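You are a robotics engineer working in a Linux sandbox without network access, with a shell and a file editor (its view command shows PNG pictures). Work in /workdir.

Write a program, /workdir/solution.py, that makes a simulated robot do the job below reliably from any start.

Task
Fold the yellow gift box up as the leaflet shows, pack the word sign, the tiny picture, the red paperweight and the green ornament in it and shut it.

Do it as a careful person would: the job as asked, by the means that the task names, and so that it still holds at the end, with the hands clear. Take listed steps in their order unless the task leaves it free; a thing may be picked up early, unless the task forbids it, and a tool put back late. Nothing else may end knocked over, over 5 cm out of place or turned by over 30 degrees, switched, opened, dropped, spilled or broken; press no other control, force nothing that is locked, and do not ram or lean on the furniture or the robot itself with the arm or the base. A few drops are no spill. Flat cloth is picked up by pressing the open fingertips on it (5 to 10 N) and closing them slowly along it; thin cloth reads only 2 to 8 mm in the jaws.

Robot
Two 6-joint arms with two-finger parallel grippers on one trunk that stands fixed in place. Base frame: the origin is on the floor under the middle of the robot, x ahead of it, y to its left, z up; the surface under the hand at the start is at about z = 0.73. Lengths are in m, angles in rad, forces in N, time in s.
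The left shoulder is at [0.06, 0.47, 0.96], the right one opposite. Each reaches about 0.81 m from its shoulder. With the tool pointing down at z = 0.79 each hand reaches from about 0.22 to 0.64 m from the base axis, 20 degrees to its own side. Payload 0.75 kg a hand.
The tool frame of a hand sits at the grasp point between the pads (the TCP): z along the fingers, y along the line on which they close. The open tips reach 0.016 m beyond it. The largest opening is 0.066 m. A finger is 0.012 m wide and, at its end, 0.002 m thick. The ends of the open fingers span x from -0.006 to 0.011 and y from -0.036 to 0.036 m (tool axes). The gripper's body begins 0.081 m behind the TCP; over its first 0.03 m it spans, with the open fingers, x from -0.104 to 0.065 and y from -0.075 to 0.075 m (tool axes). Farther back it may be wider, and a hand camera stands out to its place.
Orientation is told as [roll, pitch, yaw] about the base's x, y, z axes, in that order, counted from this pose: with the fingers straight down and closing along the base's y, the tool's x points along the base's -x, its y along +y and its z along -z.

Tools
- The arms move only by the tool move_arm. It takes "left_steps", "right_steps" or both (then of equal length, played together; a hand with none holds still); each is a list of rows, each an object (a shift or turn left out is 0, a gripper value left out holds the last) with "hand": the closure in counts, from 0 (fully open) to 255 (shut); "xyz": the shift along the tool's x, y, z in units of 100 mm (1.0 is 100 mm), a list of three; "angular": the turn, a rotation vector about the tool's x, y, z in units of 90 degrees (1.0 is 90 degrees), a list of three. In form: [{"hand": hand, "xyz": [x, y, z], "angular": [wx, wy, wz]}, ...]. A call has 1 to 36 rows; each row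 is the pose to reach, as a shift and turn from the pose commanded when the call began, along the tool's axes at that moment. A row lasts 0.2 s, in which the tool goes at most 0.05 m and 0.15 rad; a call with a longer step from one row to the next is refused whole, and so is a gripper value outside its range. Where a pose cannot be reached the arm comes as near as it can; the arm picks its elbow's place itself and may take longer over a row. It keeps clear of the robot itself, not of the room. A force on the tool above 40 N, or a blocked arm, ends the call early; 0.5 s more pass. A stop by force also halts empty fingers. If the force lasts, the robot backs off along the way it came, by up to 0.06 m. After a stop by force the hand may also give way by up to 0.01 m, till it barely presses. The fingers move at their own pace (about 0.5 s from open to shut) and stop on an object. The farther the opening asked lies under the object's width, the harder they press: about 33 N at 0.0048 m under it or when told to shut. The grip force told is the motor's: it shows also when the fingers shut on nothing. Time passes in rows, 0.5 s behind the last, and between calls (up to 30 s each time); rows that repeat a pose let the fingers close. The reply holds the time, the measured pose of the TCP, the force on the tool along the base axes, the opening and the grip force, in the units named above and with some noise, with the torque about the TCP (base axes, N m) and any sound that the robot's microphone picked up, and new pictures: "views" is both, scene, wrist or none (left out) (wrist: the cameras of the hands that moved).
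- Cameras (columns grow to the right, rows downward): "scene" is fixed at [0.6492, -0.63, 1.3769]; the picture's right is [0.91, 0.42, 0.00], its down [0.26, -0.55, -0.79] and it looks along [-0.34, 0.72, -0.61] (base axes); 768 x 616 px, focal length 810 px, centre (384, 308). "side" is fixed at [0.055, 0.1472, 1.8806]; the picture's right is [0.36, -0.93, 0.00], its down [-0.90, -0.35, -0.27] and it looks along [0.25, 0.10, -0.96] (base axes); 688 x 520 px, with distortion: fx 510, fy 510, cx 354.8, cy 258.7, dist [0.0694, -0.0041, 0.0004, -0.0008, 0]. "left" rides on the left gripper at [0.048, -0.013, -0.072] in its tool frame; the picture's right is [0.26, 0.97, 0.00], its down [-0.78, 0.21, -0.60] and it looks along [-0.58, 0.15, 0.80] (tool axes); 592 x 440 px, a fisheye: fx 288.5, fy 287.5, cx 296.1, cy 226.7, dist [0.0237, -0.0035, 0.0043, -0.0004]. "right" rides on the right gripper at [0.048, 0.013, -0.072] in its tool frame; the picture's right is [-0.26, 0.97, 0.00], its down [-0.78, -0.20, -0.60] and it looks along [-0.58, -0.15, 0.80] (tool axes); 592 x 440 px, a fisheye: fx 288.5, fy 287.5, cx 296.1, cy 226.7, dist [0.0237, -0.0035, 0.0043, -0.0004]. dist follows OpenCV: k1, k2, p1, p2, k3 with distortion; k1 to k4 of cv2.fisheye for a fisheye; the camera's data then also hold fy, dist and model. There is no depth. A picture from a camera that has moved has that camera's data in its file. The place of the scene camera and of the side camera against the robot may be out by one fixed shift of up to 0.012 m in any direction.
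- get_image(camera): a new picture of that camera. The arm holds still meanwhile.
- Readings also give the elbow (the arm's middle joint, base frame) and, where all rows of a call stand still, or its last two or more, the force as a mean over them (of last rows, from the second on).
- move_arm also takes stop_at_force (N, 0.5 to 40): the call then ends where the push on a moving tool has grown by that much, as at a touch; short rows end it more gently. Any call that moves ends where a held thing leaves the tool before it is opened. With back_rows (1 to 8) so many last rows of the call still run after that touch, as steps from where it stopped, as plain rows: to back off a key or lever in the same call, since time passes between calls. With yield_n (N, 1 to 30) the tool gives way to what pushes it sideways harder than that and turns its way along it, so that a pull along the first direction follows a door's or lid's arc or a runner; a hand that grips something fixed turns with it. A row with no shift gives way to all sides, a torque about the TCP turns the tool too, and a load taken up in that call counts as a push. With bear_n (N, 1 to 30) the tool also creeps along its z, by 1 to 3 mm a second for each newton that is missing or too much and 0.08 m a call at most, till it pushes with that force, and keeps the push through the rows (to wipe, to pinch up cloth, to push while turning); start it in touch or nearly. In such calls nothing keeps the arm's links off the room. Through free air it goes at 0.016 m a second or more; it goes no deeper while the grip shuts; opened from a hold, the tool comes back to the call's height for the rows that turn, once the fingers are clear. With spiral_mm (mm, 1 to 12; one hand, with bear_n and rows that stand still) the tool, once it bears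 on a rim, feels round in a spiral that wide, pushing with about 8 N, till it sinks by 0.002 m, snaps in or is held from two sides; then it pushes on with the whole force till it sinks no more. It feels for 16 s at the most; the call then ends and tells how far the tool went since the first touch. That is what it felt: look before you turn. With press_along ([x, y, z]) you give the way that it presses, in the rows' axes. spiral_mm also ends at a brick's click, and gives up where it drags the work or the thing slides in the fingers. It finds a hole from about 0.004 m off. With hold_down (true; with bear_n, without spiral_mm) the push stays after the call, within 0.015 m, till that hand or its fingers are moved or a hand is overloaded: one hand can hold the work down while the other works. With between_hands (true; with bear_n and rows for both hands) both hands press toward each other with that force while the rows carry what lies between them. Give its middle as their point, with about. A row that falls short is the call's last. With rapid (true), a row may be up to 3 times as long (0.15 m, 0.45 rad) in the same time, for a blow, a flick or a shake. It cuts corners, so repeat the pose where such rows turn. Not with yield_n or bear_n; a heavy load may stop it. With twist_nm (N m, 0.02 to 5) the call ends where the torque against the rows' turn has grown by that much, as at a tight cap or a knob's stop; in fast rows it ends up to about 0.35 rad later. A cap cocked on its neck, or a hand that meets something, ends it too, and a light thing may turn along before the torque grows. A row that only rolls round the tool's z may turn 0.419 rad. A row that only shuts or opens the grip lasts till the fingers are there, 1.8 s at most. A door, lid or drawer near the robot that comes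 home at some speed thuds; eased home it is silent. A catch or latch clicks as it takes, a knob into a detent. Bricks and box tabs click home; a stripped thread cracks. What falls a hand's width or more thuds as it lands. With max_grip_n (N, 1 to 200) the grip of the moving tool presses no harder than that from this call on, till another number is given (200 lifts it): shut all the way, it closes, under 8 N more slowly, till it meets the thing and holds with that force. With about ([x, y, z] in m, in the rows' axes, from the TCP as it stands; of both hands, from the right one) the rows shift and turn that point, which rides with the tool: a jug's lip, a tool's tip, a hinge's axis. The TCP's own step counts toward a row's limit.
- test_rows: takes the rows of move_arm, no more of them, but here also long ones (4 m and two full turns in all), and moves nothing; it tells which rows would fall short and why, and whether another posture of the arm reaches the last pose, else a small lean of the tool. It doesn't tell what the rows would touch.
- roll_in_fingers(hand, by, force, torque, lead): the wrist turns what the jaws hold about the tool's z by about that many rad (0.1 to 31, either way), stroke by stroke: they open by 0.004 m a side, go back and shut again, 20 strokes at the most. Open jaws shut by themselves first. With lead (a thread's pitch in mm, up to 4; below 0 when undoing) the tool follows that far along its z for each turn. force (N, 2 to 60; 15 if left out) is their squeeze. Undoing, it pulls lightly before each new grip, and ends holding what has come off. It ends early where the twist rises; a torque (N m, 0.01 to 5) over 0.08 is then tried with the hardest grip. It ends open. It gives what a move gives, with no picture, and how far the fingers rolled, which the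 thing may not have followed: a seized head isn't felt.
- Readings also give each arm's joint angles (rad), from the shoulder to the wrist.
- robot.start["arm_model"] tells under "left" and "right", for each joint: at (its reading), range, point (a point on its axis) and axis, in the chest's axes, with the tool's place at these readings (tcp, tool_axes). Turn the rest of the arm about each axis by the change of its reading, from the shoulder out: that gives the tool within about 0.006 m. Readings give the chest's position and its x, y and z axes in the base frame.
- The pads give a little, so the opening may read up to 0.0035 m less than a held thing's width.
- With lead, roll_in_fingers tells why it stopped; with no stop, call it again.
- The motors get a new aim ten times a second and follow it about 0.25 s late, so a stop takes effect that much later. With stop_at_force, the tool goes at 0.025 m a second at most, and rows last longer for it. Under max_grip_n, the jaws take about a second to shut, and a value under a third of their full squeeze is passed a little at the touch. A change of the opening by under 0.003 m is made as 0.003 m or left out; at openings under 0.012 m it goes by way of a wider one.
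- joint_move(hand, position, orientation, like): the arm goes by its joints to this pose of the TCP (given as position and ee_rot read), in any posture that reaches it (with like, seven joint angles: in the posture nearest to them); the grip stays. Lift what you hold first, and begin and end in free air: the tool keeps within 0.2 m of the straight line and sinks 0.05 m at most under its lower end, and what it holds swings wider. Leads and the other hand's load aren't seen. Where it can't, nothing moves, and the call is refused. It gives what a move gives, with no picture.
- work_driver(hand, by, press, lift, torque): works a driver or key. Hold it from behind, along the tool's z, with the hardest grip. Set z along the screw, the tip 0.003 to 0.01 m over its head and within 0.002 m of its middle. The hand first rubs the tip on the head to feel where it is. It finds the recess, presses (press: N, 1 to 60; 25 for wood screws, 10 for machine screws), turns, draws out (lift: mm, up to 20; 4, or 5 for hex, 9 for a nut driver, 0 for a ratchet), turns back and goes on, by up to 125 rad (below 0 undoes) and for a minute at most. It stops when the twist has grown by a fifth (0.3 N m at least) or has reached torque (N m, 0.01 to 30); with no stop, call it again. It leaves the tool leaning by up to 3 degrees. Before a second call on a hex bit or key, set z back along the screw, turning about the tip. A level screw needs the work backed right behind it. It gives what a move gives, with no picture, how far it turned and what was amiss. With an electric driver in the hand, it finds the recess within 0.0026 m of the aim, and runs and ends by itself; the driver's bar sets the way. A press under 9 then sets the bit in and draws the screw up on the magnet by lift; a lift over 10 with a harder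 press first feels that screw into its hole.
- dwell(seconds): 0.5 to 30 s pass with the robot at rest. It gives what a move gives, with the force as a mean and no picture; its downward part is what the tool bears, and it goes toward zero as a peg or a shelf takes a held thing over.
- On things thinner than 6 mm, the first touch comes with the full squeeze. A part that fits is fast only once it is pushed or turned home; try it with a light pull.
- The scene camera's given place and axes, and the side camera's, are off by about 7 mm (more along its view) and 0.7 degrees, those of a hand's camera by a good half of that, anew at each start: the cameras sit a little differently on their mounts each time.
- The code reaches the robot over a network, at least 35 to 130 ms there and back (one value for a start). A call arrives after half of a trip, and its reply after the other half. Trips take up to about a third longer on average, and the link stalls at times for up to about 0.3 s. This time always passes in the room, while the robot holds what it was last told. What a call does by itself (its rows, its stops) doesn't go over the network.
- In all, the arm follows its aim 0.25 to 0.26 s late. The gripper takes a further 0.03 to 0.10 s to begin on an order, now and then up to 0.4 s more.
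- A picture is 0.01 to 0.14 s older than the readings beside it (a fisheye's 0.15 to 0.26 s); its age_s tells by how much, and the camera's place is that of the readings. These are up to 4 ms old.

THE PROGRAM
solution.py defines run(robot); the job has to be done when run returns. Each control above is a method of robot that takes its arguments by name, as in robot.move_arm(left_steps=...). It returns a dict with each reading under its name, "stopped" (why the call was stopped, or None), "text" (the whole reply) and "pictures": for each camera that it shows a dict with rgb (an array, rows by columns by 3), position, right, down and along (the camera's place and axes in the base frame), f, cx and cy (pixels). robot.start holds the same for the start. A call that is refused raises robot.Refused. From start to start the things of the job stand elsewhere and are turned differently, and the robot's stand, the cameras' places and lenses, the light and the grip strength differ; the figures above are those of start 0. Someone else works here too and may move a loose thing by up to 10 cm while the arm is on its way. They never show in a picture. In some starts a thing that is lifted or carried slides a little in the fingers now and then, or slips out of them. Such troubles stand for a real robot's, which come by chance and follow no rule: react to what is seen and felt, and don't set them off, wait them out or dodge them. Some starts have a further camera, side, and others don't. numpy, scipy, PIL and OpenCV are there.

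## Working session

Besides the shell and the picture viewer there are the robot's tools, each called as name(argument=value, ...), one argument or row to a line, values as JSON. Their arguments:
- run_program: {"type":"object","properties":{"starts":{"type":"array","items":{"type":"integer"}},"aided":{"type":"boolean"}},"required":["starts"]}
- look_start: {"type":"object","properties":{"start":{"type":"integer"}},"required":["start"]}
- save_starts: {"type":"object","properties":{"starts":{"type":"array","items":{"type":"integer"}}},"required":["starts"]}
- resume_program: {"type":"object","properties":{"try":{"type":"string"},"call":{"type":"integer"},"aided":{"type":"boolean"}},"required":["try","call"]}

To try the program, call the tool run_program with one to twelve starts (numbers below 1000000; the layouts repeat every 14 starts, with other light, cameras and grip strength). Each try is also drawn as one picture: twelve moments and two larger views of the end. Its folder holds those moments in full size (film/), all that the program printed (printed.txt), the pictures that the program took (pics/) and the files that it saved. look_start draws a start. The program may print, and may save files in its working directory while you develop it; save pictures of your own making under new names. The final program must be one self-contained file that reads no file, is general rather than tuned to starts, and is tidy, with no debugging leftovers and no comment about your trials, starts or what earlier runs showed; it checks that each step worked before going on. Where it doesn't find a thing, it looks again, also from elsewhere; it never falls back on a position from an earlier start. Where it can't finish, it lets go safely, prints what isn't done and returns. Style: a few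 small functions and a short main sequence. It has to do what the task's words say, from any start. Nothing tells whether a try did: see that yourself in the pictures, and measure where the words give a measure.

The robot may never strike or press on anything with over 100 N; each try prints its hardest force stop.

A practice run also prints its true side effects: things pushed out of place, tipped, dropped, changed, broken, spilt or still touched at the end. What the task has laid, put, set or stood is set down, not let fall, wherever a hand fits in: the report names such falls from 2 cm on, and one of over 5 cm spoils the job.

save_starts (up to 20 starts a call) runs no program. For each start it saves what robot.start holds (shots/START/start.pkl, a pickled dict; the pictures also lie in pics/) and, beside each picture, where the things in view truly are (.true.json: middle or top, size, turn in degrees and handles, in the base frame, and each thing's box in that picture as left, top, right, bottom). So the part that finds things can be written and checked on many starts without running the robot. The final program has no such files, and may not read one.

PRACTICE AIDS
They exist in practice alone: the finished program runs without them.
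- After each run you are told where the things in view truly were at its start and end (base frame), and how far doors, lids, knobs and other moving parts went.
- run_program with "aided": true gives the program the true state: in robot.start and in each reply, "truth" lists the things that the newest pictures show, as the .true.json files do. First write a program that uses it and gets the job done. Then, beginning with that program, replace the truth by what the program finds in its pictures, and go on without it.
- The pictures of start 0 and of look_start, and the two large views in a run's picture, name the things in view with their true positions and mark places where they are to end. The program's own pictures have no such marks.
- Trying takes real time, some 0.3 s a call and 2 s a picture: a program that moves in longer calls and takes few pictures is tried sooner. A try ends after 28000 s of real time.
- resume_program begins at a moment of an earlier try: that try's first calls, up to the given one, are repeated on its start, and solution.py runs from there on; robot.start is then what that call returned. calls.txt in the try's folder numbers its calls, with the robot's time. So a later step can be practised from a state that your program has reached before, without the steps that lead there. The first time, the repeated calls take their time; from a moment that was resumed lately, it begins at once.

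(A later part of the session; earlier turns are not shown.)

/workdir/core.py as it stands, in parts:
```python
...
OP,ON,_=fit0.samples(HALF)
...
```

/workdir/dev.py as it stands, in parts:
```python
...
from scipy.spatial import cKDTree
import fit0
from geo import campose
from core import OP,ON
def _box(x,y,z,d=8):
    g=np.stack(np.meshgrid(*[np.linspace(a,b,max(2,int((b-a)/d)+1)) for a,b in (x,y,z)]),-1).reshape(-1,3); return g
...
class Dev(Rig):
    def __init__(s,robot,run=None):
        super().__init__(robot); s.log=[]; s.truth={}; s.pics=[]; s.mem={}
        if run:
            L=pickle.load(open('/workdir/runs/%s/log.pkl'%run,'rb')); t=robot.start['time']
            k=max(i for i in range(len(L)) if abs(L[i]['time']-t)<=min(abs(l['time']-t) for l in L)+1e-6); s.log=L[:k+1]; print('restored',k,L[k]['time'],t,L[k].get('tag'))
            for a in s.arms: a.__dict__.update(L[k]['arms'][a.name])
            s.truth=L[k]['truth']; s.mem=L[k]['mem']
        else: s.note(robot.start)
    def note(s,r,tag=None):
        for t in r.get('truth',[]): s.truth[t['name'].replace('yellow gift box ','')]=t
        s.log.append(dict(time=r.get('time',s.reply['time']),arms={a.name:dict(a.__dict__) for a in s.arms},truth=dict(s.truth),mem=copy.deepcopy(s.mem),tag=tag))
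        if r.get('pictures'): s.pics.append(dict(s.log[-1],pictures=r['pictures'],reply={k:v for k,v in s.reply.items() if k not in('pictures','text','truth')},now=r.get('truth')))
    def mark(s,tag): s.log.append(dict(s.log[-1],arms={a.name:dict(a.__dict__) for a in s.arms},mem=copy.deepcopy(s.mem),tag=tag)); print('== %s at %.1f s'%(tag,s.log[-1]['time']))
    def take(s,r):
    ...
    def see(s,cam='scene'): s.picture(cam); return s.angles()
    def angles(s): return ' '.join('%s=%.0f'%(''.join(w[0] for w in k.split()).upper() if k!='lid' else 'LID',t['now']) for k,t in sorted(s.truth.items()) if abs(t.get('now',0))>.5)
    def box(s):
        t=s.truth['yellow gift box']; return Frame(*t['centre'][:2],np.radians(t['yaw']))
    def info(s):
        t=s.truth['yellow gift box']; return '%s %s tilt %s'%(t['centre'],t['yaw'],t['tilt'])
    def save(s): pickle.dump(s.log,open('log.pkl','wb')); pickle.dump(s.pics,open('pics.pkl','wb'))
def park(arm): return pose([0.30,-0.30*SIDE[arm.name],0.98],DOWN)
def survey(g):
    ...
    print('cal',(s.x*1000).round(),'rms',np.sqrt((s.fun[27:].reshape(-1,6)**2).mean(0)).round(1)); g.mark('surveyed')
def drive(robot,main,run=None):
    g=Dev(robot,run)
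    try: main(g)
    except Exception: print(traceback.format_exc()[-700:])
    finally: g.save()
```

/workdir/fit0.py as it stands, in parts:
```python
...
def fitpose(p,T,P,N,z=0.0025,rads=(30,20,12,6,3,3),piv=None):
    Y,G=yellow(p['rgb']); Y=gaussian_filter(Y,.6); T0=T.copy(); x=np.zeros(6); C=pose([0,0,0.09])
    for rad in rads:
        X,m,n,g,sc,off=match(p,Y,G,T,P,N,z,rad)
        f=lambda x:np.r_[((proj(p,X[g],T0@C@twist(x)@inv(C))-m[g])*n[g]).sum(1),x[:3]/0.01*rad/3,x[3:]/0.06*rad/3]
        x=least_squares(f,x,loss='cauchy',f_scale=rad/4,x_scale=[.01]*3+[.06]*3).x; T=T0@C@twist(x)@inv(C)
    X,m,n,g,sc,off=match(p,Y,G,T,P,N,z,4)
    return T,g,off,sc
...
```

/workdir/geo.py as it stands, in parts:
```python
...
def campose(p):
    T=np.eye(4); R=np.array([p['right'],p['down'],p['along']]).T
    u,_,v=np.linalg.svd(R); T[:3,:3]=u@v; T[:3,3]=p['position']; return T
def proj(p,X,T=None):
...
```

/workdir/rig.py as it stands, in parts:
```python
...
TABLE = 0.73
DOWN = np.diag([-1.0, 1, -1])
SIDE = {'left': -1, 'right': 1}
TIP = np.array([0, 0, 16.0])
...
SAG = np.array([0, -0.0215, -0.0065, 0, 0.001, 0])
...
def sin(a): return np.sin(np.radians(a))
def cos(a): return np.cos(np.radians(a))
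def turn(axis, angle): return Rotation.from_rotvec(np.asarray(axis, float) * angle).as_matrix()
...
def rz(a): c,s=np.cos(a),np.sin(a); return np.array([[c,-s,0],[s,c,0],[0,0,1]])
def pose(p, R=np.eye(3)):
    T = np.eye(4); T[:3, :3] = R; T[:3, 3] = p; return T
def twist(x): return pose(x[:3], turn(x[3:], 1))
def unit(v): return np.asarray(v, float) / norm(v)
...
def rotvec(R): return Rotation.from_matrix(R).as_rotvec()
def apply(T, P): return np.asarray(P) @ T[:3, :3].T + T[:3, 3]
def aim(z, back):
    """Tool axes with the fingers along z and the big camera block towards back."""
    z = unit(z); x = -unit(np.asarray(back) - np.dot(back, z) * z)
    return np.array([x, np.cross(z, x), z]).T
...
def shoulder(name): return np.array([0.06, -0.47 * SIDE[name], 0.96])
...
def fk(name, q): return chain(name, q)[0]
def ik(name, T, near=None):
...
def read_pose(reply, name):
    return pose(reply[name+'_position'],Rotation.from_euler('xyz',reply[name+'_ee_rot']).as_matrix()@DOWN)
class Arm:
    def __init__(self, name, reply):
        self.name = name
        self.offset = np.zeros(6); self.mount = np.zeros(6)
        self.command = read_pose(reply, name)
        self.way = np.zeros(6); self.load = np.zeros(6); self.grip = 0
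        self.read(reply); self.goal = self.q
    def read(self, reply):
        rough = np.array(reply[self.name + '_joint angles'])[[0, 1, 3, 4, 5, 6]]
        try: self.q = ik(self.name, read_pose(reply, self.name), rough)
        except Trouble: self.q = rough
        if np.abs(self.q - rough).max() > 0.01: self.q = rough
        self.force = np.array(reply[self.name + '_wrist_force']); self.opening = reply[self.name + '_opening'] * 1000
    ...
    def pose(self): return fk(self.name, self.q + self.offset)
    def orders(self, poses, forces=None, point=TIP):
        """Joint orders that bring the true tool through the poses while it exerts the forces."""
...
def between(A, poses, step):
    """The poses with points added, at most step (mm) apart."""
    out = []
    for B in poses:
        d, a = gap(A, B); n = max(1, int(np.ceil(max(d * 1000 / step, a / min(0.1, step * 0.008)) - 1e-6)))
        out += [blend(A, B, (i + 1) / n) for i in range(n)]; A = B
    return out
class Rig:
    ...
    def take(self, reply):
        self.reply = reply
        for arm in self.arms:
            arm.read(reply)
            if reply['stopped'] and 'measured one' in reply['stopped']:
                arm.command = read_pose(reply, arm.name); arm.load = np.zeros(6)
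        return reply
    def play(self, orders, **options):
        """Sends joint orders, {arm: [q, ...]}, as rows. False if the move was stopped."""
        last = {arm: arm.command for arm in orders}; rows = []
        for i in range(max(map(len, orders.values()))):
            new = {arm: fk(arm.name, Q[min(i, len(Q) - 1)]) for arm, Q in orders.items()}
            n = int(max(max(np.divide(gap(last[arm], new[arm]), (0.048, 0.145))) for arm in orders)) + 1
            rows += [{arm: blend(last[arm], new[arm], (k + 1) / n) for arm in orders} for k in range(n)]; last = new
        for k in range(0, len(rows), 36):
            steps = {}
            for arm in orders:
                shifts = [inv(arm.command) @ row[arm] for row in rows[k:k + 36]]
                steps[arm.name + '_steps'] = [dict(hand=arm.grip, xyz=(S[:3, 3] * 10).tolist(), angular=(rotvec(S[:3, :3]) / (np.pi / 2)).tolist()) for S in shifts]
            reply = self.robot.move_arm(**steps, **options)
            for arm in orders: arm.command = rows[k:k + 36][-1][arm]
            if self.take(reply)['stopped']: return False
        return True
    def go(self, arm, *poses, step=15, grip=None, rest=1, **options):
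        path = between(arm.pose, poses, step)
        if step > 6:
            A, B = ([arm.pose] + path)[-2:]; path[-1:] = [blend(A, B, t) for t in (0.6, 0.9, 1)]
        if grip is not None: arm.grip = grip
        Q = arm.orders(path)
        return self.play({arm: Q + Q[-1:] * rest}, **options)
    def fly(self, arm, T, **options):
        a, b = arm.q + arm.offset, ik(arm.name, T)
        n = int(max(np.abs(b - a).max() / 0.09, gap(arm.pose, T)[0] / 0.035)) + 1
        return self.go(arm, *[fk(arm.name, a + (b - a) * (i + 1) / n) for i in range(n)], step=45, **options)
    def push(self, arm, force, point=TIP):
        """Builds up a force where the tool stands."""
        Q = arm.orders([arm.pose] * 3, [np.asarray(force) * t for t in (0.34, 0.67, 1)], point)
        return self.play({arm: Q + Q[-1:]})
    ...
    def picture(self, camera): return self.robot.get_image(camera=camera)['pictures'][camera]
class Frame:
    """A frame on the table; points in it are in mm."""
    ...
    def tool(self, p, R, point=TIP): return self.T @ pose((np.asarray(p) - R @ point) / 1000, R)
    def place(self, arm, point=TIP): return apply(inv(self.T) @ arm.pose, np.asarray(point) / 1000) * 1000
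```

View /workdir/runs/015_start1/film.png

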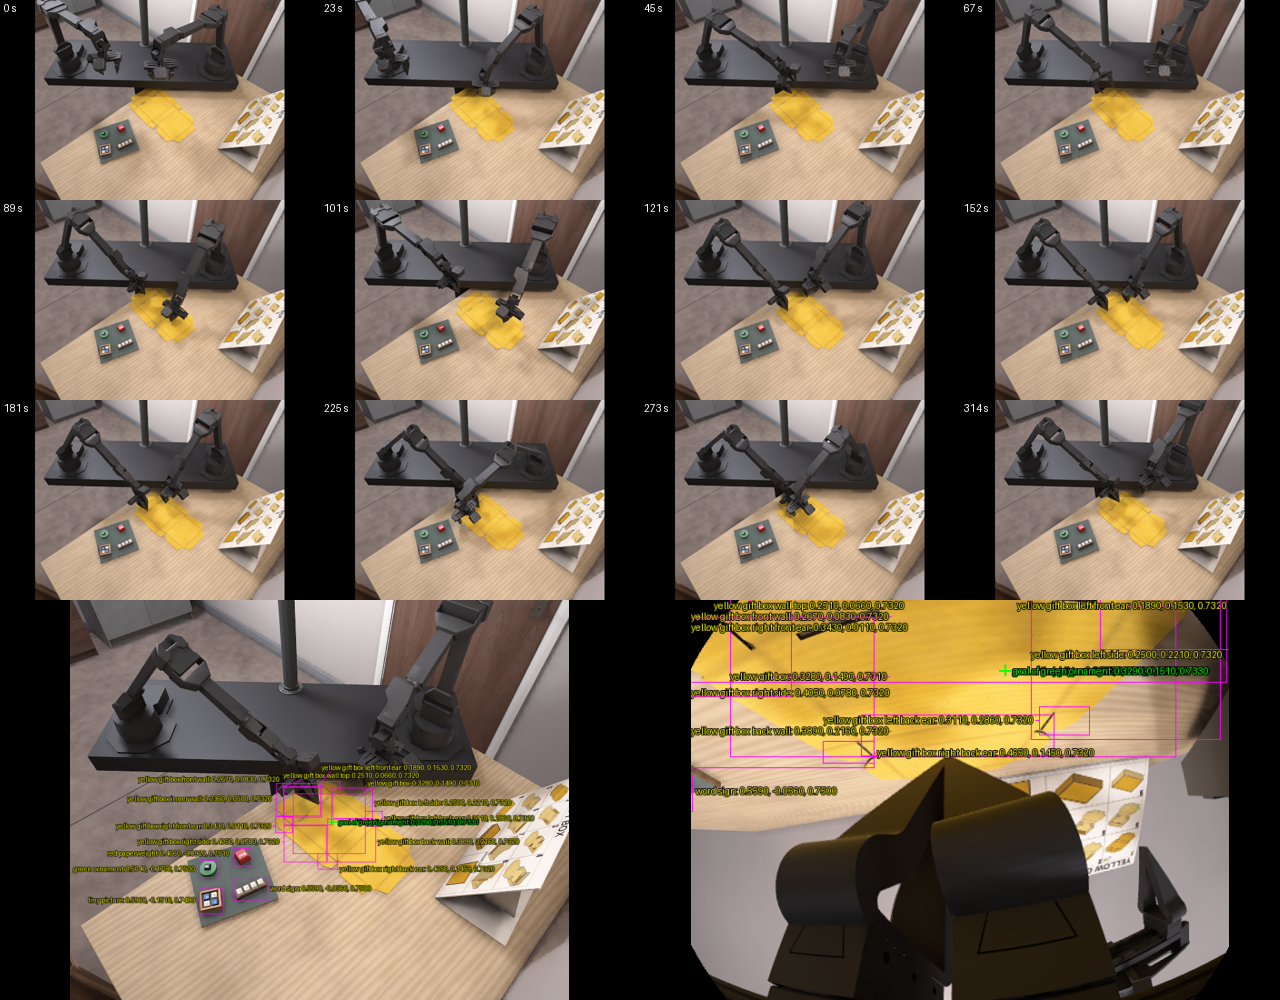

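```bash
cd /workdir
cat > an5.py <<'E'
from dev import *; from geo import proj
P=pickle.load(open('runs/015_start1/pics.pkl','rb')); B=Frame(.292,.093,np.radians(-47)).T; ims=[]
for l in P[1:11]:
    n,pic=list(l['pictures'].items())[0]; T0=inv(B)@campose(pic)
    Tc,ok,off,sc=fit0.fitpose(pic,T0,OP,ON); im=pic['rgb'][:,:,::-1].copy(); X=np.c_[OP,np.full(len(OP),.0025)]
    for u in proj(pic,X,T0): cv2.circle(im,tuple(u.round().astype(int).tolist()),1,(255,0,0),-1)
    for u,o in zip(proj(pic,X,Tc),ok): cv2.circle(im,tuple(u.round().astype(int).tolist()),2,(0,200,0) if o else (0,0,255),-1)
    E=inv(T0)@Tc; print(n,ok.sum(),E[:3,3]*1e3,np.degrees(rotvec(E[:3,:3])),np.median(np.abs(off[ok])),pic.get('age_s'))
    ims.append(cv2.resize(im,None,fx=.66,fy=.66,interpolation=cv2.INTER_AREA))
ims+=[ims[0]*0]*2
cv2.imwrite('pics/m.png',np.vstack([np.hstack(ims[i:i+4]) for i in (0,4,8)]))
E
python3 an5.py
```

```text
left 130 [ 5.9566  3.2856 -4.2788] [ 1.3396  2.1153 -0.5724] 0.1687524989247322 0.241
left 159 [4.9967 1.8651 1.5772] [-1.0079  2.4539  0.0638] 0.1366528570652008 0.22
left 75 [-1.7107  0.4733 -3.4606] [ 1.6445  1.3229 -1.9186] 0.10745102167129517 0.219
left 138 [ 3.2023  2.623  -0.7383] [-0.8134  2.7267 -0.1073] 0.11095492541790009 0.242
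left 140 [ 6.705  -2.0884 -5.3652] [ 1.6115  1.1341 -1.6479] 0.1360756680369377 0.228
left 139 [ 6.9954 -1.7683 -5.5256] [ 1.7754  0.8215 -1.3172] 0.1407373547554016 0.237
right 177 [12.3322  0.7432 -6.8083] [-4.0569  3.3032 -1.0201] 0.1241951733827591 0.237
right 76 [  4.8617 -16.5387 -25.6726] [-5.0267 -3.5365 11.287 ] 0.8529382348060608 0.226
right 182 [ 5.4617 -5.4235 -6.9152] [-3.5178  3.7127 -0.9706] 0.10164692625403404 0.217
right 104 [ 35.7222 -24.0352   6.1135] [-10.2103  -7.5851   1.7025] 0.5374343264847994 0.222
```

View /workdir/pics/m.png

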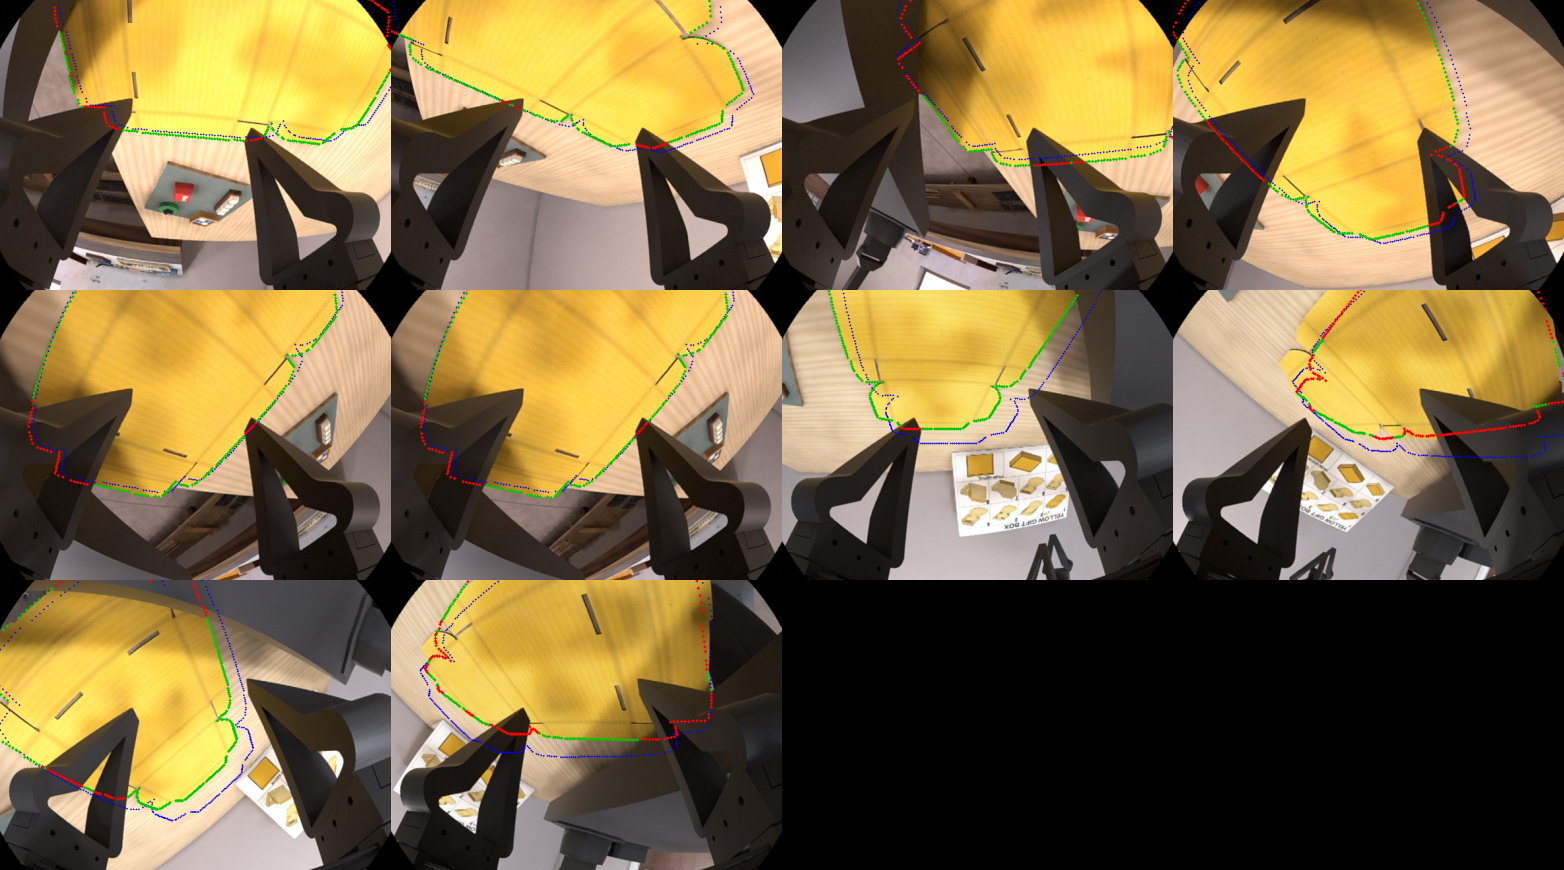

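```bash
cd /workdir; cat > see.py <<'E'
from rig import *
from scipy.spatial import cKDTree
X,Y,Z=np.eye(3)
CARD = 3.0
def mirrored(half): return half + [(-x, y) for x, y in half[::-1]]
def make_panels():
    """name: (parent, a point of the crease, the way the panel extends, outline), flat, in mm."""
    panels = {
        'base': (None, None, None, mirrored([(85.5, -70.6), (85.5, 70.6)])),
        'front': ('base', (0, -70.6), -Y, mirrored([(85.5, -70.6), (85.5, -109.5)])),
        'top': ('front', (0, -109.5), -Y, mirrored([(82.5, -109.5), (82.3, -116.4)])),
        'inner': ('top', (0, -116.4), -Y, mirrored([(82.3, -116.4), (81.3, -154.9), (65.5, -154.9), (63, -157.4), (31.5, -157.4), (29, -154.9)])),
        'back': ('base', (0, 70.6), Y, mirrored([(85.5, 70.6), (85.5, 109.7)])),
        'lid': ('back', (0, 109.7), Y, mirrored([(81.2, 109.7), (81.2, 241)])),
        'tuck': ('lid', (0, 241), Y, mirrored([(76.2, 241), (65.3, 273)]))}
    for s in (-1, 1):
        for name, parent, point, way, outline in (
                ('side', 'base', (85.5, 0), X, [(85.5, -67.2), (125, -67.2), (125, 67.2), (85.5, 67.2)]),
                ('front ear', ('side', s), (0, -67.2), -Y, [(88.5, -67.2), (88.5, -117.9), (113.6, -117.9), (123, -97), (123, -67.2)]),
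                ('back ear', ('side', s), (0, 67.2), Y, [(88.5, 67.2), (88.5, 114.4), (113.2, 114.4), (123, 94), (123, 67.2)]),
                ('wing', 'lid', (81.2, 0), X, [(81.2, 115), (90.8, 118.5), (100.1, 128.2), (107.1, 139.4), (112.5, 151.5), (112.5, 223.4), (81.2, 235.7)])):
            panels[name, s] = (parent, (s * point[0], point[1]), way * (s, 1, 1), [(s * x, y) for x, y in outline])
    return panels
PANELS = make_panels()
def rim(outline, step=4.0):
    """Points along an outline on both faces of the card, and the outline's direction there."""
    A = np.array(outline, float); points = []; ways = []
    for a, b in zip(A, np.roll(A, -1, 0)):
        n = int(np.ceil(norm(b - a) / step)); points += [a + (b - a) * (i + 0.5) / n for i in range(n)]; ways += [unit(b - a)] * n
    n = len(points)
    return np.c_[np.tile(points, (2, 1)), np.repeat([0, CARD], n)], np.c_[np.tile(ways, (2, 1)), np.zeros(2 * n)]
RIMS = {name: rim(panel[3]) for name, panel in PANELS.items()}
def folded(angles):
    """Where each panel is (mm, box frame) at these crease angles (degrees)."""
    places = {'base': np.eye(4)}
    for name, (parent, point, way, _) in PANELS.items():
        if parent:
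            R = turn(np.cross(way, Z), np.radians(angles.get(name, 0))); p = np.array([*point, CARD / 2])
            places[name] = places[parent] @ pose(p - R @ p, R)
    return places
def camera_pose(pic):
    u, _, v = np.linalg.svd(np.array([pic['right'], pic['down'], pic['along']]).T)
    return pose(pic['position'], u @ v)
def project(pic, C, P):
    x, y, z = np.moveaxis(apply(inv(C), P), -1, 0); k = pic.get('dist')
    if pic.get('model') == 'fisheye':
        r = np.hypot(x, y) + 1e-12; t = np.minimum(np.arctan2(r, z), 1.75); g = t * np.polyval([*k[::-1], 1], t * t) / r
        u, v = x * g, y * g
    else:
        u, v = x / np.maximum(z, 1e-3), y / np.maximum(z, 1e-3)
        if k is not None:
            r = np.minimum(u * u + v * v, 2); g = np.polyval([k[4], k[1], k[0], 1], r)
            u, v = u * g + 2 * k[2] * u * v + k[3] * (r + 2 * u * u), v * g + k[2] * (r + 2 * v * v) + 2 * k[3] * u * v
    return np.stack([pic['cx'] + pic['f'] * u, pic['cy'] + pic.get('fy', pic['f']) * v], -1)
def sample(image, uv, outside=0.0):
    return map_coordinates(image, [uv[..., 1], uv[..., 0]], order=1, cval=outside)
class View:
    """A picture with its yellow card marked: kind is 1 on card, -1 off it and 0 where it is too dark to tell."""
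    def __init__(self, pic, arm=None, reply=None):
        self.pic, self.arm, self.nominal = pic, arm, camera_pose(pic)
        if arm: self.q, self.held = arm.q.copy(), inv(read_pose(reply, arm.name)) @ self.nominal
        r, g, b = (gaussian_filter(pic['rgb'][..., i].astype(np.float32), 0.7) + 8 for i in range(3))
        yellow = np.log(g / b); warm = np.log(r / g); lit = g > 62
        card = lit & (yellow > 0.55) & (warm < 0.45) & (warm > -0.1)
        self.kind = np.where(card, 1.0, -1.0) * lit
        gy, gx = np.gradient(yellow); size = np.hypot(gx, gy)
        v, u = np.nonzero((size > 0.04) & lit); n = -np.c_[gx[v, u], gy[v, u]] / size[v, u, None]; p = np.c_[u, v]
        a, c, m = sample(size, p - n), sample(size, p + n), size[v, u]
        keep = (m >= a) & (m > c) & (sample(self.kind, p - 3 * n) > 0.9) & (sample(self.kind, p + 3 * n) < -0.9) & (sample(self.kind, p + 5 * n) < -0.9)
        p = p + n * (0.5 * (a - c) / np.minimum(a - 2 * m + c, -1e-6))[:, None]
        self.edge, self.normal = p[keep][::3], n[keep][::3]
    def camera(self, offset=None, mount=None):
        if not self.arm: return self.nominal
        if offset is None: offset, mount = self.arm.offset, self.arm.mount
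        return fk(self.arm.name, self.q + offset) @ twist(mount) @ self.held
class Box(Frame):
    def __init__(self, x, y, yaw, angles=()):
        super().__init__(x, y, yaw); self.angles = dict(angles)
    def rims(self, shift=0.0):
        places = folded(self.angles)
        return [self.point(apply(places[name], P + shift * ways)) for name, (P, ways) in RIMS.items()]
    def mask(self, view, C):
        mask = np.zeros(view.kind.shape, np.uint8)
        for P in self.rims():
            low, high = np.split(np.clip(project(view.pic, C, P) * 8, -3e4, 3e4).round().astype(np.int32), 2)
            for face in (low, high, *np.stack([low, high, np.roll(high, 1, 0), np.roll(low, 1, 0)], 1)):
                cv2.fillPoly(mask, [face], 1, shift=3)
        return mask.astype(np.float32)
    def silhouette(self, view, C):
        """Which rim points are on the box's outline in the view, where, and their outward normals."""
        uv = project(view.pic, C, np.vstack(self.rims())); t = project(view.pic, C, np.vstack(self.rims(0.5))) - uv
        n = np.c_[t[:, 1], -t[:, 0]] / (norm(t, axis=1)[:, None] + 1e-9); mask = self.mask(view, C)
        a, b = sample(mask, uv + 2 * n, 1), sample(mask, uv - 2 * n, 1)
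        index = np.nonzero(np.minimum(a, b) < 0.3)[0]; index = index[np.abs(a - b)[index] > 0.5]
        return index, uv[index], (n * np.sign(b - a)[:, None])[index]
def fit(box, views, creases=(), arms=(), slack=(0.01, 0.05), radii=(24, 12, 6, 3, 2)):
    """Fits the box's place, these creases and these arms' errors to the card's edges. Gives the box and the share of edges explained."""
    sigma = np.r_[slack[0], slack[0], slack[1], [15] * len(creases), ([0.01, 0.02, 0.02, 0.04, 0.04, 0.04] + [0.004] * 3 + [0.007] * 3) * len(arms)]
    mean = np.r_[box.x, box.y, box.yaw, [box.angles.get(c, 0) for c in creases], np.zeros(12 * len(arms))]
    x = np.r_[np.zeros(3 + len(creases)), np.ravel([(a.offset, a.mount) for a in arms])] / sigma
    def unpack(x):
        p = mean + x * sigma; errors = dict(zip(arms, p[3 + len(creases):].reshape(-1, 2, 6)))
        return Box(*p[:3], {**box.angles, **dict(zip(creases, p[3:]))}), errors, [v.camera(*errors.get(v.arm, ())) for v in views]
    for radius in radii:
        now, _, cameras = unpack(x); pairs = []
        for view, C in zip(views, cameras):
            index, uv, n = now.silhouette(view, C); reach = 2.5 * radius + 8
            if len(index) and len(view.edge):
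                d, k = cKDTree(np.c_[uv, n * reach]).query(np.c_[view.edge, view.normal * reach]); ok = d < reach
                pairs.append((index[k[ok]], view.edge[ok], n[k[ok]]))
            else: pairs.append((index[:0], uv[:0], n[:0]))
        def misses(x):
            now, _, cameras = unpack(x); P = np.vstack(now.rims())
            return np.concatenate([((project(v.pic, C, P[i]) - e) * n).sum(1) for v, C, (i, e, n) in zip(views, cameras, pairs)])
        for _ in range(3):
            r = misses(x); J = np.array([misses(x + 1e-3 * d) - r for d in np.eye(len(x))]).T / 1e-3
            w = 1 / (1 + (2 * r / radius) ** 2) / (1.5 * radius) ** 2
            x = x - np.linalg.solve(J.T @ (J * w[:, None]) + np.eye(len(x)), J.T @ (w * r) + x)
    found, errors, _ = unpack(x)
    for arm in arms: arm.offset, arm.mount = errors[arm]
    found.edges = int((np.abs(misses(x)) < 1.5).sum()); found.share = found.edges / max(1, len(misses(x))); found.rms=np.median(np.abs(misses(x)))
    return found
def find_blank(views, near=None):
    """The place of the flat blank that best covers the card seen on the table."""
    cell = 0.005; x, y = np.meshgrid(np.arange(-0.1, 0.95, cell), np.arange(-0.6, 0.75, cell), indexing='ij')
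    ground = np.stack([x, y, np.full_like(x, TABLE)], -1)
    seen = sum(sample(v.kind, project(v.pic, v.camera(), ground)) for v in views).astype(np.float32)
    best = (-np.inf,)
    for yaw in np.radians(np.arange(-180, 180, 3)) if near is None else near.yaw + np.radians(np.arange(-15, 16, 1.5)):
        shape = np.zeros((131, 131), np.uint8)
        for panel in PANELS.values():
            cv2.fillPoly(shape, [((np.array(panel[3]) @ rz(yaw)[:2, :2].T / 1000 / cell + 65)[:, ::-1] * 8).round().astype(np.int32)], 1, shift=3)
        score = cv2.filter2D(seen, -1, shape.astype(np.float32), borderType=cv2.BORDER_CONSTANT); i = np.unravel_index(score.argmax(), score.shape)
        best = max(best, (score[i] / shape.sum(), x[i], y[i], yaw))
    return Box(*best[1:]), best[0]
E
cat > an6.py <<'E'
from see import *; import pickle,glob,json,time
for s in range(14):
    r=pickle.load(open(f'shots/{s}/start.pkl','rb')); V=[View(p) for p in r['pictures'].values()]
    t=[x for f in glob.glob(f'shots/{s}/pics/*.true.json') for x in json.load(open(f))['things'] if x['name']=='yellow gift box'][0]
    t0=time.time(); b,sc=find_blank(V); print(s,len(V),'%.2f'%sc,(np.array([b.x,b.y])-t['centre'][:2]).round(3),round(np.degrees(b.yaw)-t['yaw']),'%.1fs'%(time.time()-t0))
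P=pickle.load(open('runs/015_start1/pics.pkl','rb')); arms={n:Arm(n,P[1]['reply']) for n in SIDE}; box=Box(.30,.10,np.radians(-45)); V=[]
for k,l in enumerate(P[1:12]):
    if k==5: continue
    n,pic=list(l['pictures'].items())[0]; a=arms[n]; a.read(l['reply']); V.append(View(pic,a,l['reply'])); t0=time.time()
    box=fit(box,V,arms=[x for x in arms.values() if any(v.arm is x for v in V)],radii=(40,30,20,12,6,3,2) if k in(0,6) else (20,10,5,2))
    print(n,len(V[-1].edge),box.edges,'%.2f %.2f'%(box.share,box.rms),np.array([box.x,box.y,np.degrees(box.yaw)]),(a.offset*1e3).round(),(a.mount*1e3).round(),'%.1fs'%(time.time()-t0))
E
python3 an6.py
```

```text
0 4 0.00 [-0.4   -0.713] 126 0.4s
1 4 1.47 [-0.017 -0.023] -4 0.4s
2 4 2.41 [-0.011 -0.008] 2 0.4s
3 4 1.63 [-0.002  0.001] -2 0.4s
4 4 0.16 [-0.011 -0.006] 177 0.4s
5 4 1.78 [0.016 0.003] 2 0.4s
6 4 2.31 [0.01  0.002] 3 0.4s
7 4 1.89 [-0.007 -0.002] -2 0.4s
8 4 0.00 [-0.472 -0.754] 186 0.4s
9 4 2.57 [-0.007  0.006] 0 0.4s
10 4 3.24 [0.006 0.011] 1 0.4s
11 4 2.50 [-0.007 -0.006] 0 0.4s
12 4 -0.15 [-0.483 -0.766] 76 0.4s
13 4 0.44 [-0.012  0.001] -4 0.4s
left 269 201 0.97 0.16 [  0.293   0.094 -47.938] [ -6.  -7.  -0. -25.  30.  27.] [-0.  1. -1. -1.  1. -1.] 0.3s
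left 391 483 0.95 0.22 [  0.285   0.094 -48.517] [ -4. -11.   2. -14.  31.   8.] [ 4. -1. -1. -2.  2. -0.] 0.2s
left 181 597 0.94 0.38 [  0.284   0.103 -47.36 ] [  2. -17.  30. -27.  28.  48.] [-0.  2. -5. -4. -8. -1.] 0.2s
left 328 830 0.94 0.37 [  0.286   0.102 -47.171] [  1. -15.  22. -26.  31.  47.] [ 1.  3. -4. -3. -5. -1.] 0.3s
left 333 1054 0.91 0.46 [  0.286   0.101 -47.008] [ -0. -13.  20. -23.  32.  48.] [ 1.  3. -4. -4. -8. -1.] 0.3s
right 384 1275 0.92 0.42 [  0.289   0.103 -46.679] [ 22.  -9.  -4.  23. -59. -48.] [ 2.  5. -0. -0. -3. -1.] 0.9s
right 357 1474 0.93 0.34 [  0.291   0.104 -46.458] [ 23.  -9.   1.  22. -67. -51.] [ 1.  5. -1. -0. -3. -2.] 0.6s
right 619 1723 0.93 0.31 [  0.292   0.104 -46.28 ] [ 23. -10.   1.  22. -67. -56.] [ 1.  4. -0. -2. -3. -2.] 0.6s
right 326 1901 0.93 0.28 [  0.292   0.103 -46.195] [ 22. -10.   2.  29. -68. -63.] [ 1.  3. -1.  0. -3. -2.] 0.7s
right 455 2155 0.93 0.30 [  0.293   0.103 -46.008] [ 23.   2.  -9.  26. -66. -63.] [ 2.  3. -4. -1. -5. -2.] 0.7s
```

```bash
cd /workdir; cat > an7.py <<'E'
from see import *; import pickle,glob,json,time
for s in range(14):
    r=pickle.load(open(f'shots/{s}/start.pkl','rb'))
    t=[x for f in glob.glob(f'shots/{s}/pics/*.true.json') for x in json.load(open(f))['things'] if x['name']=='yellow gift box'][0]
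    b=Box(*t['centre'][:2],np.radians(t['yaw'])); out=[]
    for n,p in r['pictures'].items():
        v=View(p); m=b.mask(v,v.camera()); ins=cv2.erode(m,np.ones((41,41)))>0; o=(cv2.dilate(m,np.ones((121,121)))>0)&~(cv2.dilate(m,np.ones((71,71)))>0)
        f=cv2.GaussianBlur(p['rgb'].astype(np.float32),(0,0),.7)+8; y=np.log(f[...,1]/f[...,2]); w=np.log(f[...,0]/f[...,1]); G=f[...,1]
        ins&=G>130; o&=G>130
        if ins.sum()>50: out.append('%s in %.2f %.2f w%.2f G%d| out %.2f %.2f w%.2f'%(n[:2],*np.percentile(y[ins],[10,50]),np.median(w[ins]),np.median(G[ins]),*np.percentile(y[o],[50,85]),np.median(w[o])))
    print(s,' ; '.join(out))
E
python3 an7.py
```

```text
0 sc in 0.60 0.65 w0.11 G221| out 0.24 0.27 w0.16 ; ri in 0.47 0.51 w0.02 G243| out 0.08 0.18 w0.05 ; le in 0.34 0.39 w-0.00 G262| out 0.20 0.26 w0.00 ; si in 0.50 0.55 w0.04 G251| out 0.21 0.24 w0.11
1 sc in 0.86 0.91 w0.20 G214| out 0.22 0.24 w0.21 ; ri in 0.47 0.53 w0.00 G262| out 0.14 0.16 w0.04 ; le in 0.71 0.75 w0.03 G253| out 0.21 0.22 w0.15 ; si in 0.80 0.87 w0.17 G197| out 0.16 0.17 w0.13
2 sc in 0.74 0.80 w0.16 G214| out 0.27 0.29 w0.17 ; ri in 0.55 0.82 w0.16 G169| out 0.23 0.25 w0.12 ; le in 0.70 0.75 w0.12 G231| out 0.27 0.29 w0.15 ; si in 0.72 0.93 w0.20 G205| out 0.24 0.26 w0.13
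3 sc in 0.67 0.71 w0.09 G233| out 0.27 0.30 w0.12 ; ri in 0.68 0.70 w0.05 G250| out 0.28 0.29 w0.13 ; le in 0.58 0.63 w0.08 G233| out 0.28 0.32 w0.13 ; si in 0.54 0.70 w0.10 G237| out 0.26 0.29 w0.13
4 sc in 0.52 0.57 w0.05 G248| out 0.23 0.27 w0.12 ; ri in 0.16 0.32 w0.00 G262| out 0.16 0.21 w0.00 ; le in 0.44 0.48 w0.05 G239| out 0.24 0.29 w0.13 ; si in 0.59 0.64 w0.14 G228| out 0.29 0.32 w0.20
5 sc in 0.88 0.99 w0.20 G202| out 0.28 0.30 w0.14 ; ri in 0.43 0.55 w-0.03 G243| out 0.09 0.22 w-0.04 ; le in 0.65 0.78 w0.14 G213| out 0.26 0.28 w0.13 ; si in 0.81 1.04 w0.23 G177| out 0.26 0.28 w0.15
6 sc in 0.72 0.78 w0.13 G230| out 0.23 0.26 w0.16 ; ri in 0.52 0.67 w0.11 G198| out 0.23 0.25 w0.13 ; le in 0.71 0.77 w0.05 G248| out 0.27 0.31 w0.13 ; si in 0.61 0.66 w0.04 G252| out 0.22 0.25 w0.10
7 sc in 0.78 0.83 w0.19 G210| out 0.25 0.30 w0.18 ; le in 0.83 0.87 w0.16 G224| out 0.28 0.30 w0.15 ; si in 0.83 0.87 w0.08 G241| out 0.29 0.31 w0.17
8 sc in 0.65 0.70 w0.08 G241| out 0.25 0.27 w0.12 ; ri in 0.23 0.34 w0.01 G246| out 0.19 0.23 w0.07 ; le in 0.49 0.54 w0.04 G236| out 0.23 0.25 w0.09 ; si in 0.41 0.45 w0.00 G261| out 0.23 0.26 w0.09
9 sc in 0.80 0.84 w0.22 G209| out 0.34 0.37 w0.24 ; ri in 0.62 0.67 w0.08 G243| out 0.29 0.31 w0.17 ; le in 0.63 0.69 w0.00 G262| out 0.30 0.31 w0.08 ; si in 0.68 0.72 w0.07 G243| out 0.29 0.32 w0.17
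10 sc in 0.78 0.92 w0.23 G205| out 0.30 0.33 w0.21 ; ri in 0.60 0.78 w0.17 G203| out 0.27 0.29 w0.16 ; le in 0.78 0.88 w0.19 G209| out 0.29 0.30 w0.16 ; si in 0.73 0.81 w0.12 G232| out 0.27 0.30 w0.15
11 sc in 0.88 0.93 w0.18 G211| out 0.21 0.23 w0.13 ; ri in 0.67 0.71 w0.12 G220| out 0.17 0.19 w0.12 ; le in 0.63 0.68 w0.06 G231| out 0.19 0.20 w0.08 ; si in 0.80 0.86 w0.14 G213| out 0.20 0.21 w0.12
12 sc in 0.45 0.50 w0.03 G250| out 0.21 0.24 w0.10 ; ri in 0.45 0.49 w0.01 G247| out 0.19 0.23 w0.07 ; le in 0.31 0.37 w0.00 G262| out 0.19 0.23 w0.05 ; si in 0.40 0.53 w0.03 G253| out 0.25 0.27 w0.13
13 sc in 0.59 0.63 w0.06 G239| out 0.24 0.27 w0.12 ; ri in 0.31 0.35 w-0.03 G259| out 0.19 0.21 w0.08 ; le in 0.60 0.64 w0.09 G240| out 0.31 0.32 w0.20 ; si in 0.39 0.47 w-0.02 G255| out 0.22 0.24 w0.07
```

```bash
cd /workdir; python3 - <<'E'
s=open('see.py').read()
s=s.replace("""        yellow = np.log(g / b); warm = np.log(r / g); lit = g > 62
        card = lit & (yellow > 0.55) & (warm < 0.45) & (warm > -0.1)
""","""        yellow = np.log(g / b); warm = np.log(r / g); lit = g > 62; tint = yellow - warm
        bright = tint[g > 0.75 * np.percentile(g, 90)]
        wood = np.median(np.r_[0.1, bright[(bright > 0) & (bright < 0.27)]]); top = np.median(np.r_[0.6, bright[bright > wood + 0.12]])
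        card = (tint > wood + np.clip(0.45 * (top - wood), 0.07, 0.22)) & (warm > -0.1)
""").replace("(size > 0.04)","(size > 0.02)")
open('see.py','w').write(s)
s=open('rig.py').read()
s=s.replace("""            if self.take(reply)['stopped']: return False
""","""            if self.take(reply)['stopped']: return False
            if 'out of reach' in reply['text']:
                for arm in orders: arm.command = fk(arm.name, arm.q + SAG); arm.load = np.zeros(6); arm.unsure = True
                return False
""").replace("self.grip = 0\n","self.grip = 0; self.unsure = False\n").replace("""        a, b = arm.q + arm.offset, ik(arm.name, T)
""","""        if arm.unsure:
            C = arm.command; arm.unsure = False
            self.take(self.robot.joint_move(hand=arm.name, position=C[:3, 3].tolist(), orientation=Rotation.from_matrix(C[:3, :3] @ DOWN).as_euler('xyz').tolist(), like=np.insert(arm.q, 2, 0).tolist()))
        a, b = arm.q + arm.offset, ik(arm.name, T)
""")
open('rig.py','w').write(s)
s=open('dev.py').read()
s=s[:s.index('def park(')]+s[s.index('def drive('):]
s=s.replace("import fit0\nfrom geo import campose\nfrom core import OP,ON\n","from see import *\n")
s=s.replace("return Frame(*t['centre'][:2],np.radians(t['yaw']))","return Box(*t['centre'][:2],np.radians(t['yaw']))")
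s=s.replace("""    def note(s,r,tag=None):""","""    def note(s,r,tag=None):
        s.mem['box']=getattr(s,'est',None)""").replace("s.truth=L[k]['truth']; s.mem=L[k]['mem']","s.truth=L[k]['truth']; s.mem=L[k]['mem']; s.est=s.mem['box']")
s=s.replace("def mark(s,tag): ","def mark(s,tag): s.mem['box']=getattr(s,'est',None); ")
open('dev.py','w').write(s)
E
python3 an6.py | head -14
cat > ops.py <<'E'
from see import *
def lean(way,tilt,back=None):
    """Fingers tilted from straight down towards way."""
    way=unit(way); return aim(way*sin(tilt)-Z*cos(tilt),way if back is None else back)
def outward(arm,box,p=(0,0,0)):
    v=box.T[:3,:3].T@(box.point(p)-shoulder(arm.name)); return unit([v[0],v[1],0])
def park(g,arm): g.fly(arm,pose([0.30,-0.30*SIDE[arm.name],0.98],DOWN))
def snap(g,arm): return View(g.picture(arm.name),arm,g.reply)
def look(g,arm,target,height=0.2,tilt=5,swing=0,roll=0):
    """A view of a point on the table from the hand's camera, that high above it."""
    v=(target-shoulder(arm.name))*(1,1,0); R=turn(unit(v),np.radians(roll))@lean(rz(np.radians(swing))@v,tilt)
    ray=R@[-sin(18),0,cos(18)]; T=pose(target+ray*height/ray[2]-R@[0.048,0,-0.072],R)
    wrist=T[:3,3]-0.2*R[:,2]-shoulder(arm.name); far=np.hypot(*wrist[:2])
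    T[:2,3]-=wrist[:2]/far*max(0,far-np.sqrt(0.575**2-wrist[2]**2))
    g.fly(arm,T,grip=0,rest=2); return snap(g,arm)
def survey(g):
    box,_=find_blank([View(p) for p in g.robot.start['pictures'].values()]); views=[]; park(g,g.right)
    for n,arm in enumerate(g.arms):
        for i,spot in enumerate([(.25,5,0,0),(.18,0,50,15),(.17,10,-50,-15),(.16,-10+20*n,0,25),(.16,15,20,-25),(.16,0,-20,0)]):
            views.append(look(g,arm,box.point((0,30-60*n,0)),*spot))
            if n==i==0: box,_=find_blank(views,box)
            box=fit(box,views,arms=g.arms[:n+1],radii=(40,30,20,12,6,3,2) if i==0 else (20,10,5,2))
            print('(%d %.2f %.2f)'%(box.edges,box.share,box.rms),end=' ')
        print((arm.offset*1e3).round(),(arm.mount*1e3).round()); park(g,arm)
    return box
def land(g,arm,box,p,R,point=TIP,high=60,grip=255):
    p=np.asarray(p,float)
    g.fly(arm,box.tool(p+Z*high,R,point),grip=grip)
    g.go(arm,box.tool(p+Z*8,R,point)); g.go(arm,box.tool(p-Z,R,point),step=3)
def hold(g,arm,box,p,R,force=17):
    land(g,arm,box,p,R); g.push(arm,-Z*force)
def rise(g,arm,mm=70,**kw):
    T=arm.pose; g.go(arm,T,rest=0,step=6); g.go(arm,pose(Z*mm/1000)@T,step=20,**kw)
def slide(g,box,shift):
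    arm=g.left; p=np.array([0,20,3.]); hold(g,arm,box,p,lean(outward(arm,box,p),5),10)
    path=between(arm.pose,[pose(shift)@arm.pose],8); Q=arm.orders(path,[unit(shift)*4-Z*10]*len(path)); g.play({arm:Q+Q[-1:]}); rise(g,arm)
    return Box(box.x+shift[0],box.y+shift[1],box.yaw)
def locate(g,box,creases=(),p=(0,0,0),arm=None,**spot):
    box=fit(box,[look(g,arm or g.left,box.point(p),**spot)],creases); g.est=box
    print('  seen %.4f %.4f %.1f'%(box.x,box.y,np.degrees(box.yaw)),{c:round(box.angles[c]) for c in creases},'(%d %.2f %.2f)'%(box.edges,box.share,box.rms),'true',g.info(),g.angles())
    return box
def pry(g,box,s,d=20,press=20,squeeze=15,roll=35,start=1.5,y=0,da=7):
    arm=g.left; u=-s*X; R=lean(-u,start,Y); k=np.sign(R[:,1]@u); pt=np.array([0,34*k,16]); p=np.array([s*(85.5-d),y,CARD])
    land(g,arm,box,p,R,pt,grip=0); g.push(arm,-Z*press,pt); print('  pressed',box.place(arm,pt),box.place(arm,pt*(1,-1,1)),arm.force)
    arm.grip=255; Q=[ik(arm.name,arm.command,arm.q)]; g.play({arm:Q*6},max_grip_n=squeeze)
    pt=np.array([0,(arm.opening/2+1)*k,16]); p=box.place(arm,pt); print('  shut',arm.opening,g.reply['left_grasp_force'],p,box.place(arm,pt*(1,-1,1)))
    path=[box.tool(p,lean(-u,a,Y),pt) for a in np.arange(start+da,roll+start+.1,da)]
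    Q=arm.orders(path,[-Z*press]*len(path),pt); g.play({arm:Q+Q[-1:]}); print('  rolled',arm.opening,box.place(arm,pt),arm.force,g.see('left'))
    Q=Q[-1:]; arm.grip=0; g.play({arm:Q*3}); rise(g,arm,50)
E
cat > solution.py <<'E'
import sys; sys.path.insert(0,'/workdir')
from dev import *; from ops import *
def run(robot): drive(robot,main)
def main(g):
    box=survey(g); print(box.x,box.y,np.degrees(box.yaw)); g.est=box; g.mark('surveyed')
    box=slide(g,box,np.array([.35-box.x,.16-box.y,0])); box=locate(g,box); g.mark('dragged')
    for s in (-1,1):
        for k in range(2):
            pry(g,box,s); box=locate(g,box,[('side',s)])
E
```

```text
0 4 2.51 [-0.005  0.012] 3 0.4s
1 4 2.23 [ 0.003 -0.018] 2 0.4s
2 4 2.59 [-0.011 -0.008] -1 0.4s
3 4 1.77 [-0.002  0.001] -2 0.4s
4 4 1.73 [-0.001 -0.001] 0 0.4s
5 4 2.50 [0.016 0.003] 2 0.4s
6 4 2.88 [0.015 0.002] 3 0.4s
7 4 1.92 [-0.007 -0.002] -2 0.4s
8 4 2.64 [-0.002  0.006] 0 0.4s
9 4 2.62 [-0.007  0.006] 0 0.4s
10 4 3.29 [0.006 0.011] 1 0.4s
11 4 2.62 [-0.002 -0.001] 0 0.4s
12 4 2.68 [0.017 0.004] -2 0.4s
13 4 2.32 [-0.007  0.001] -1 0.4s
```

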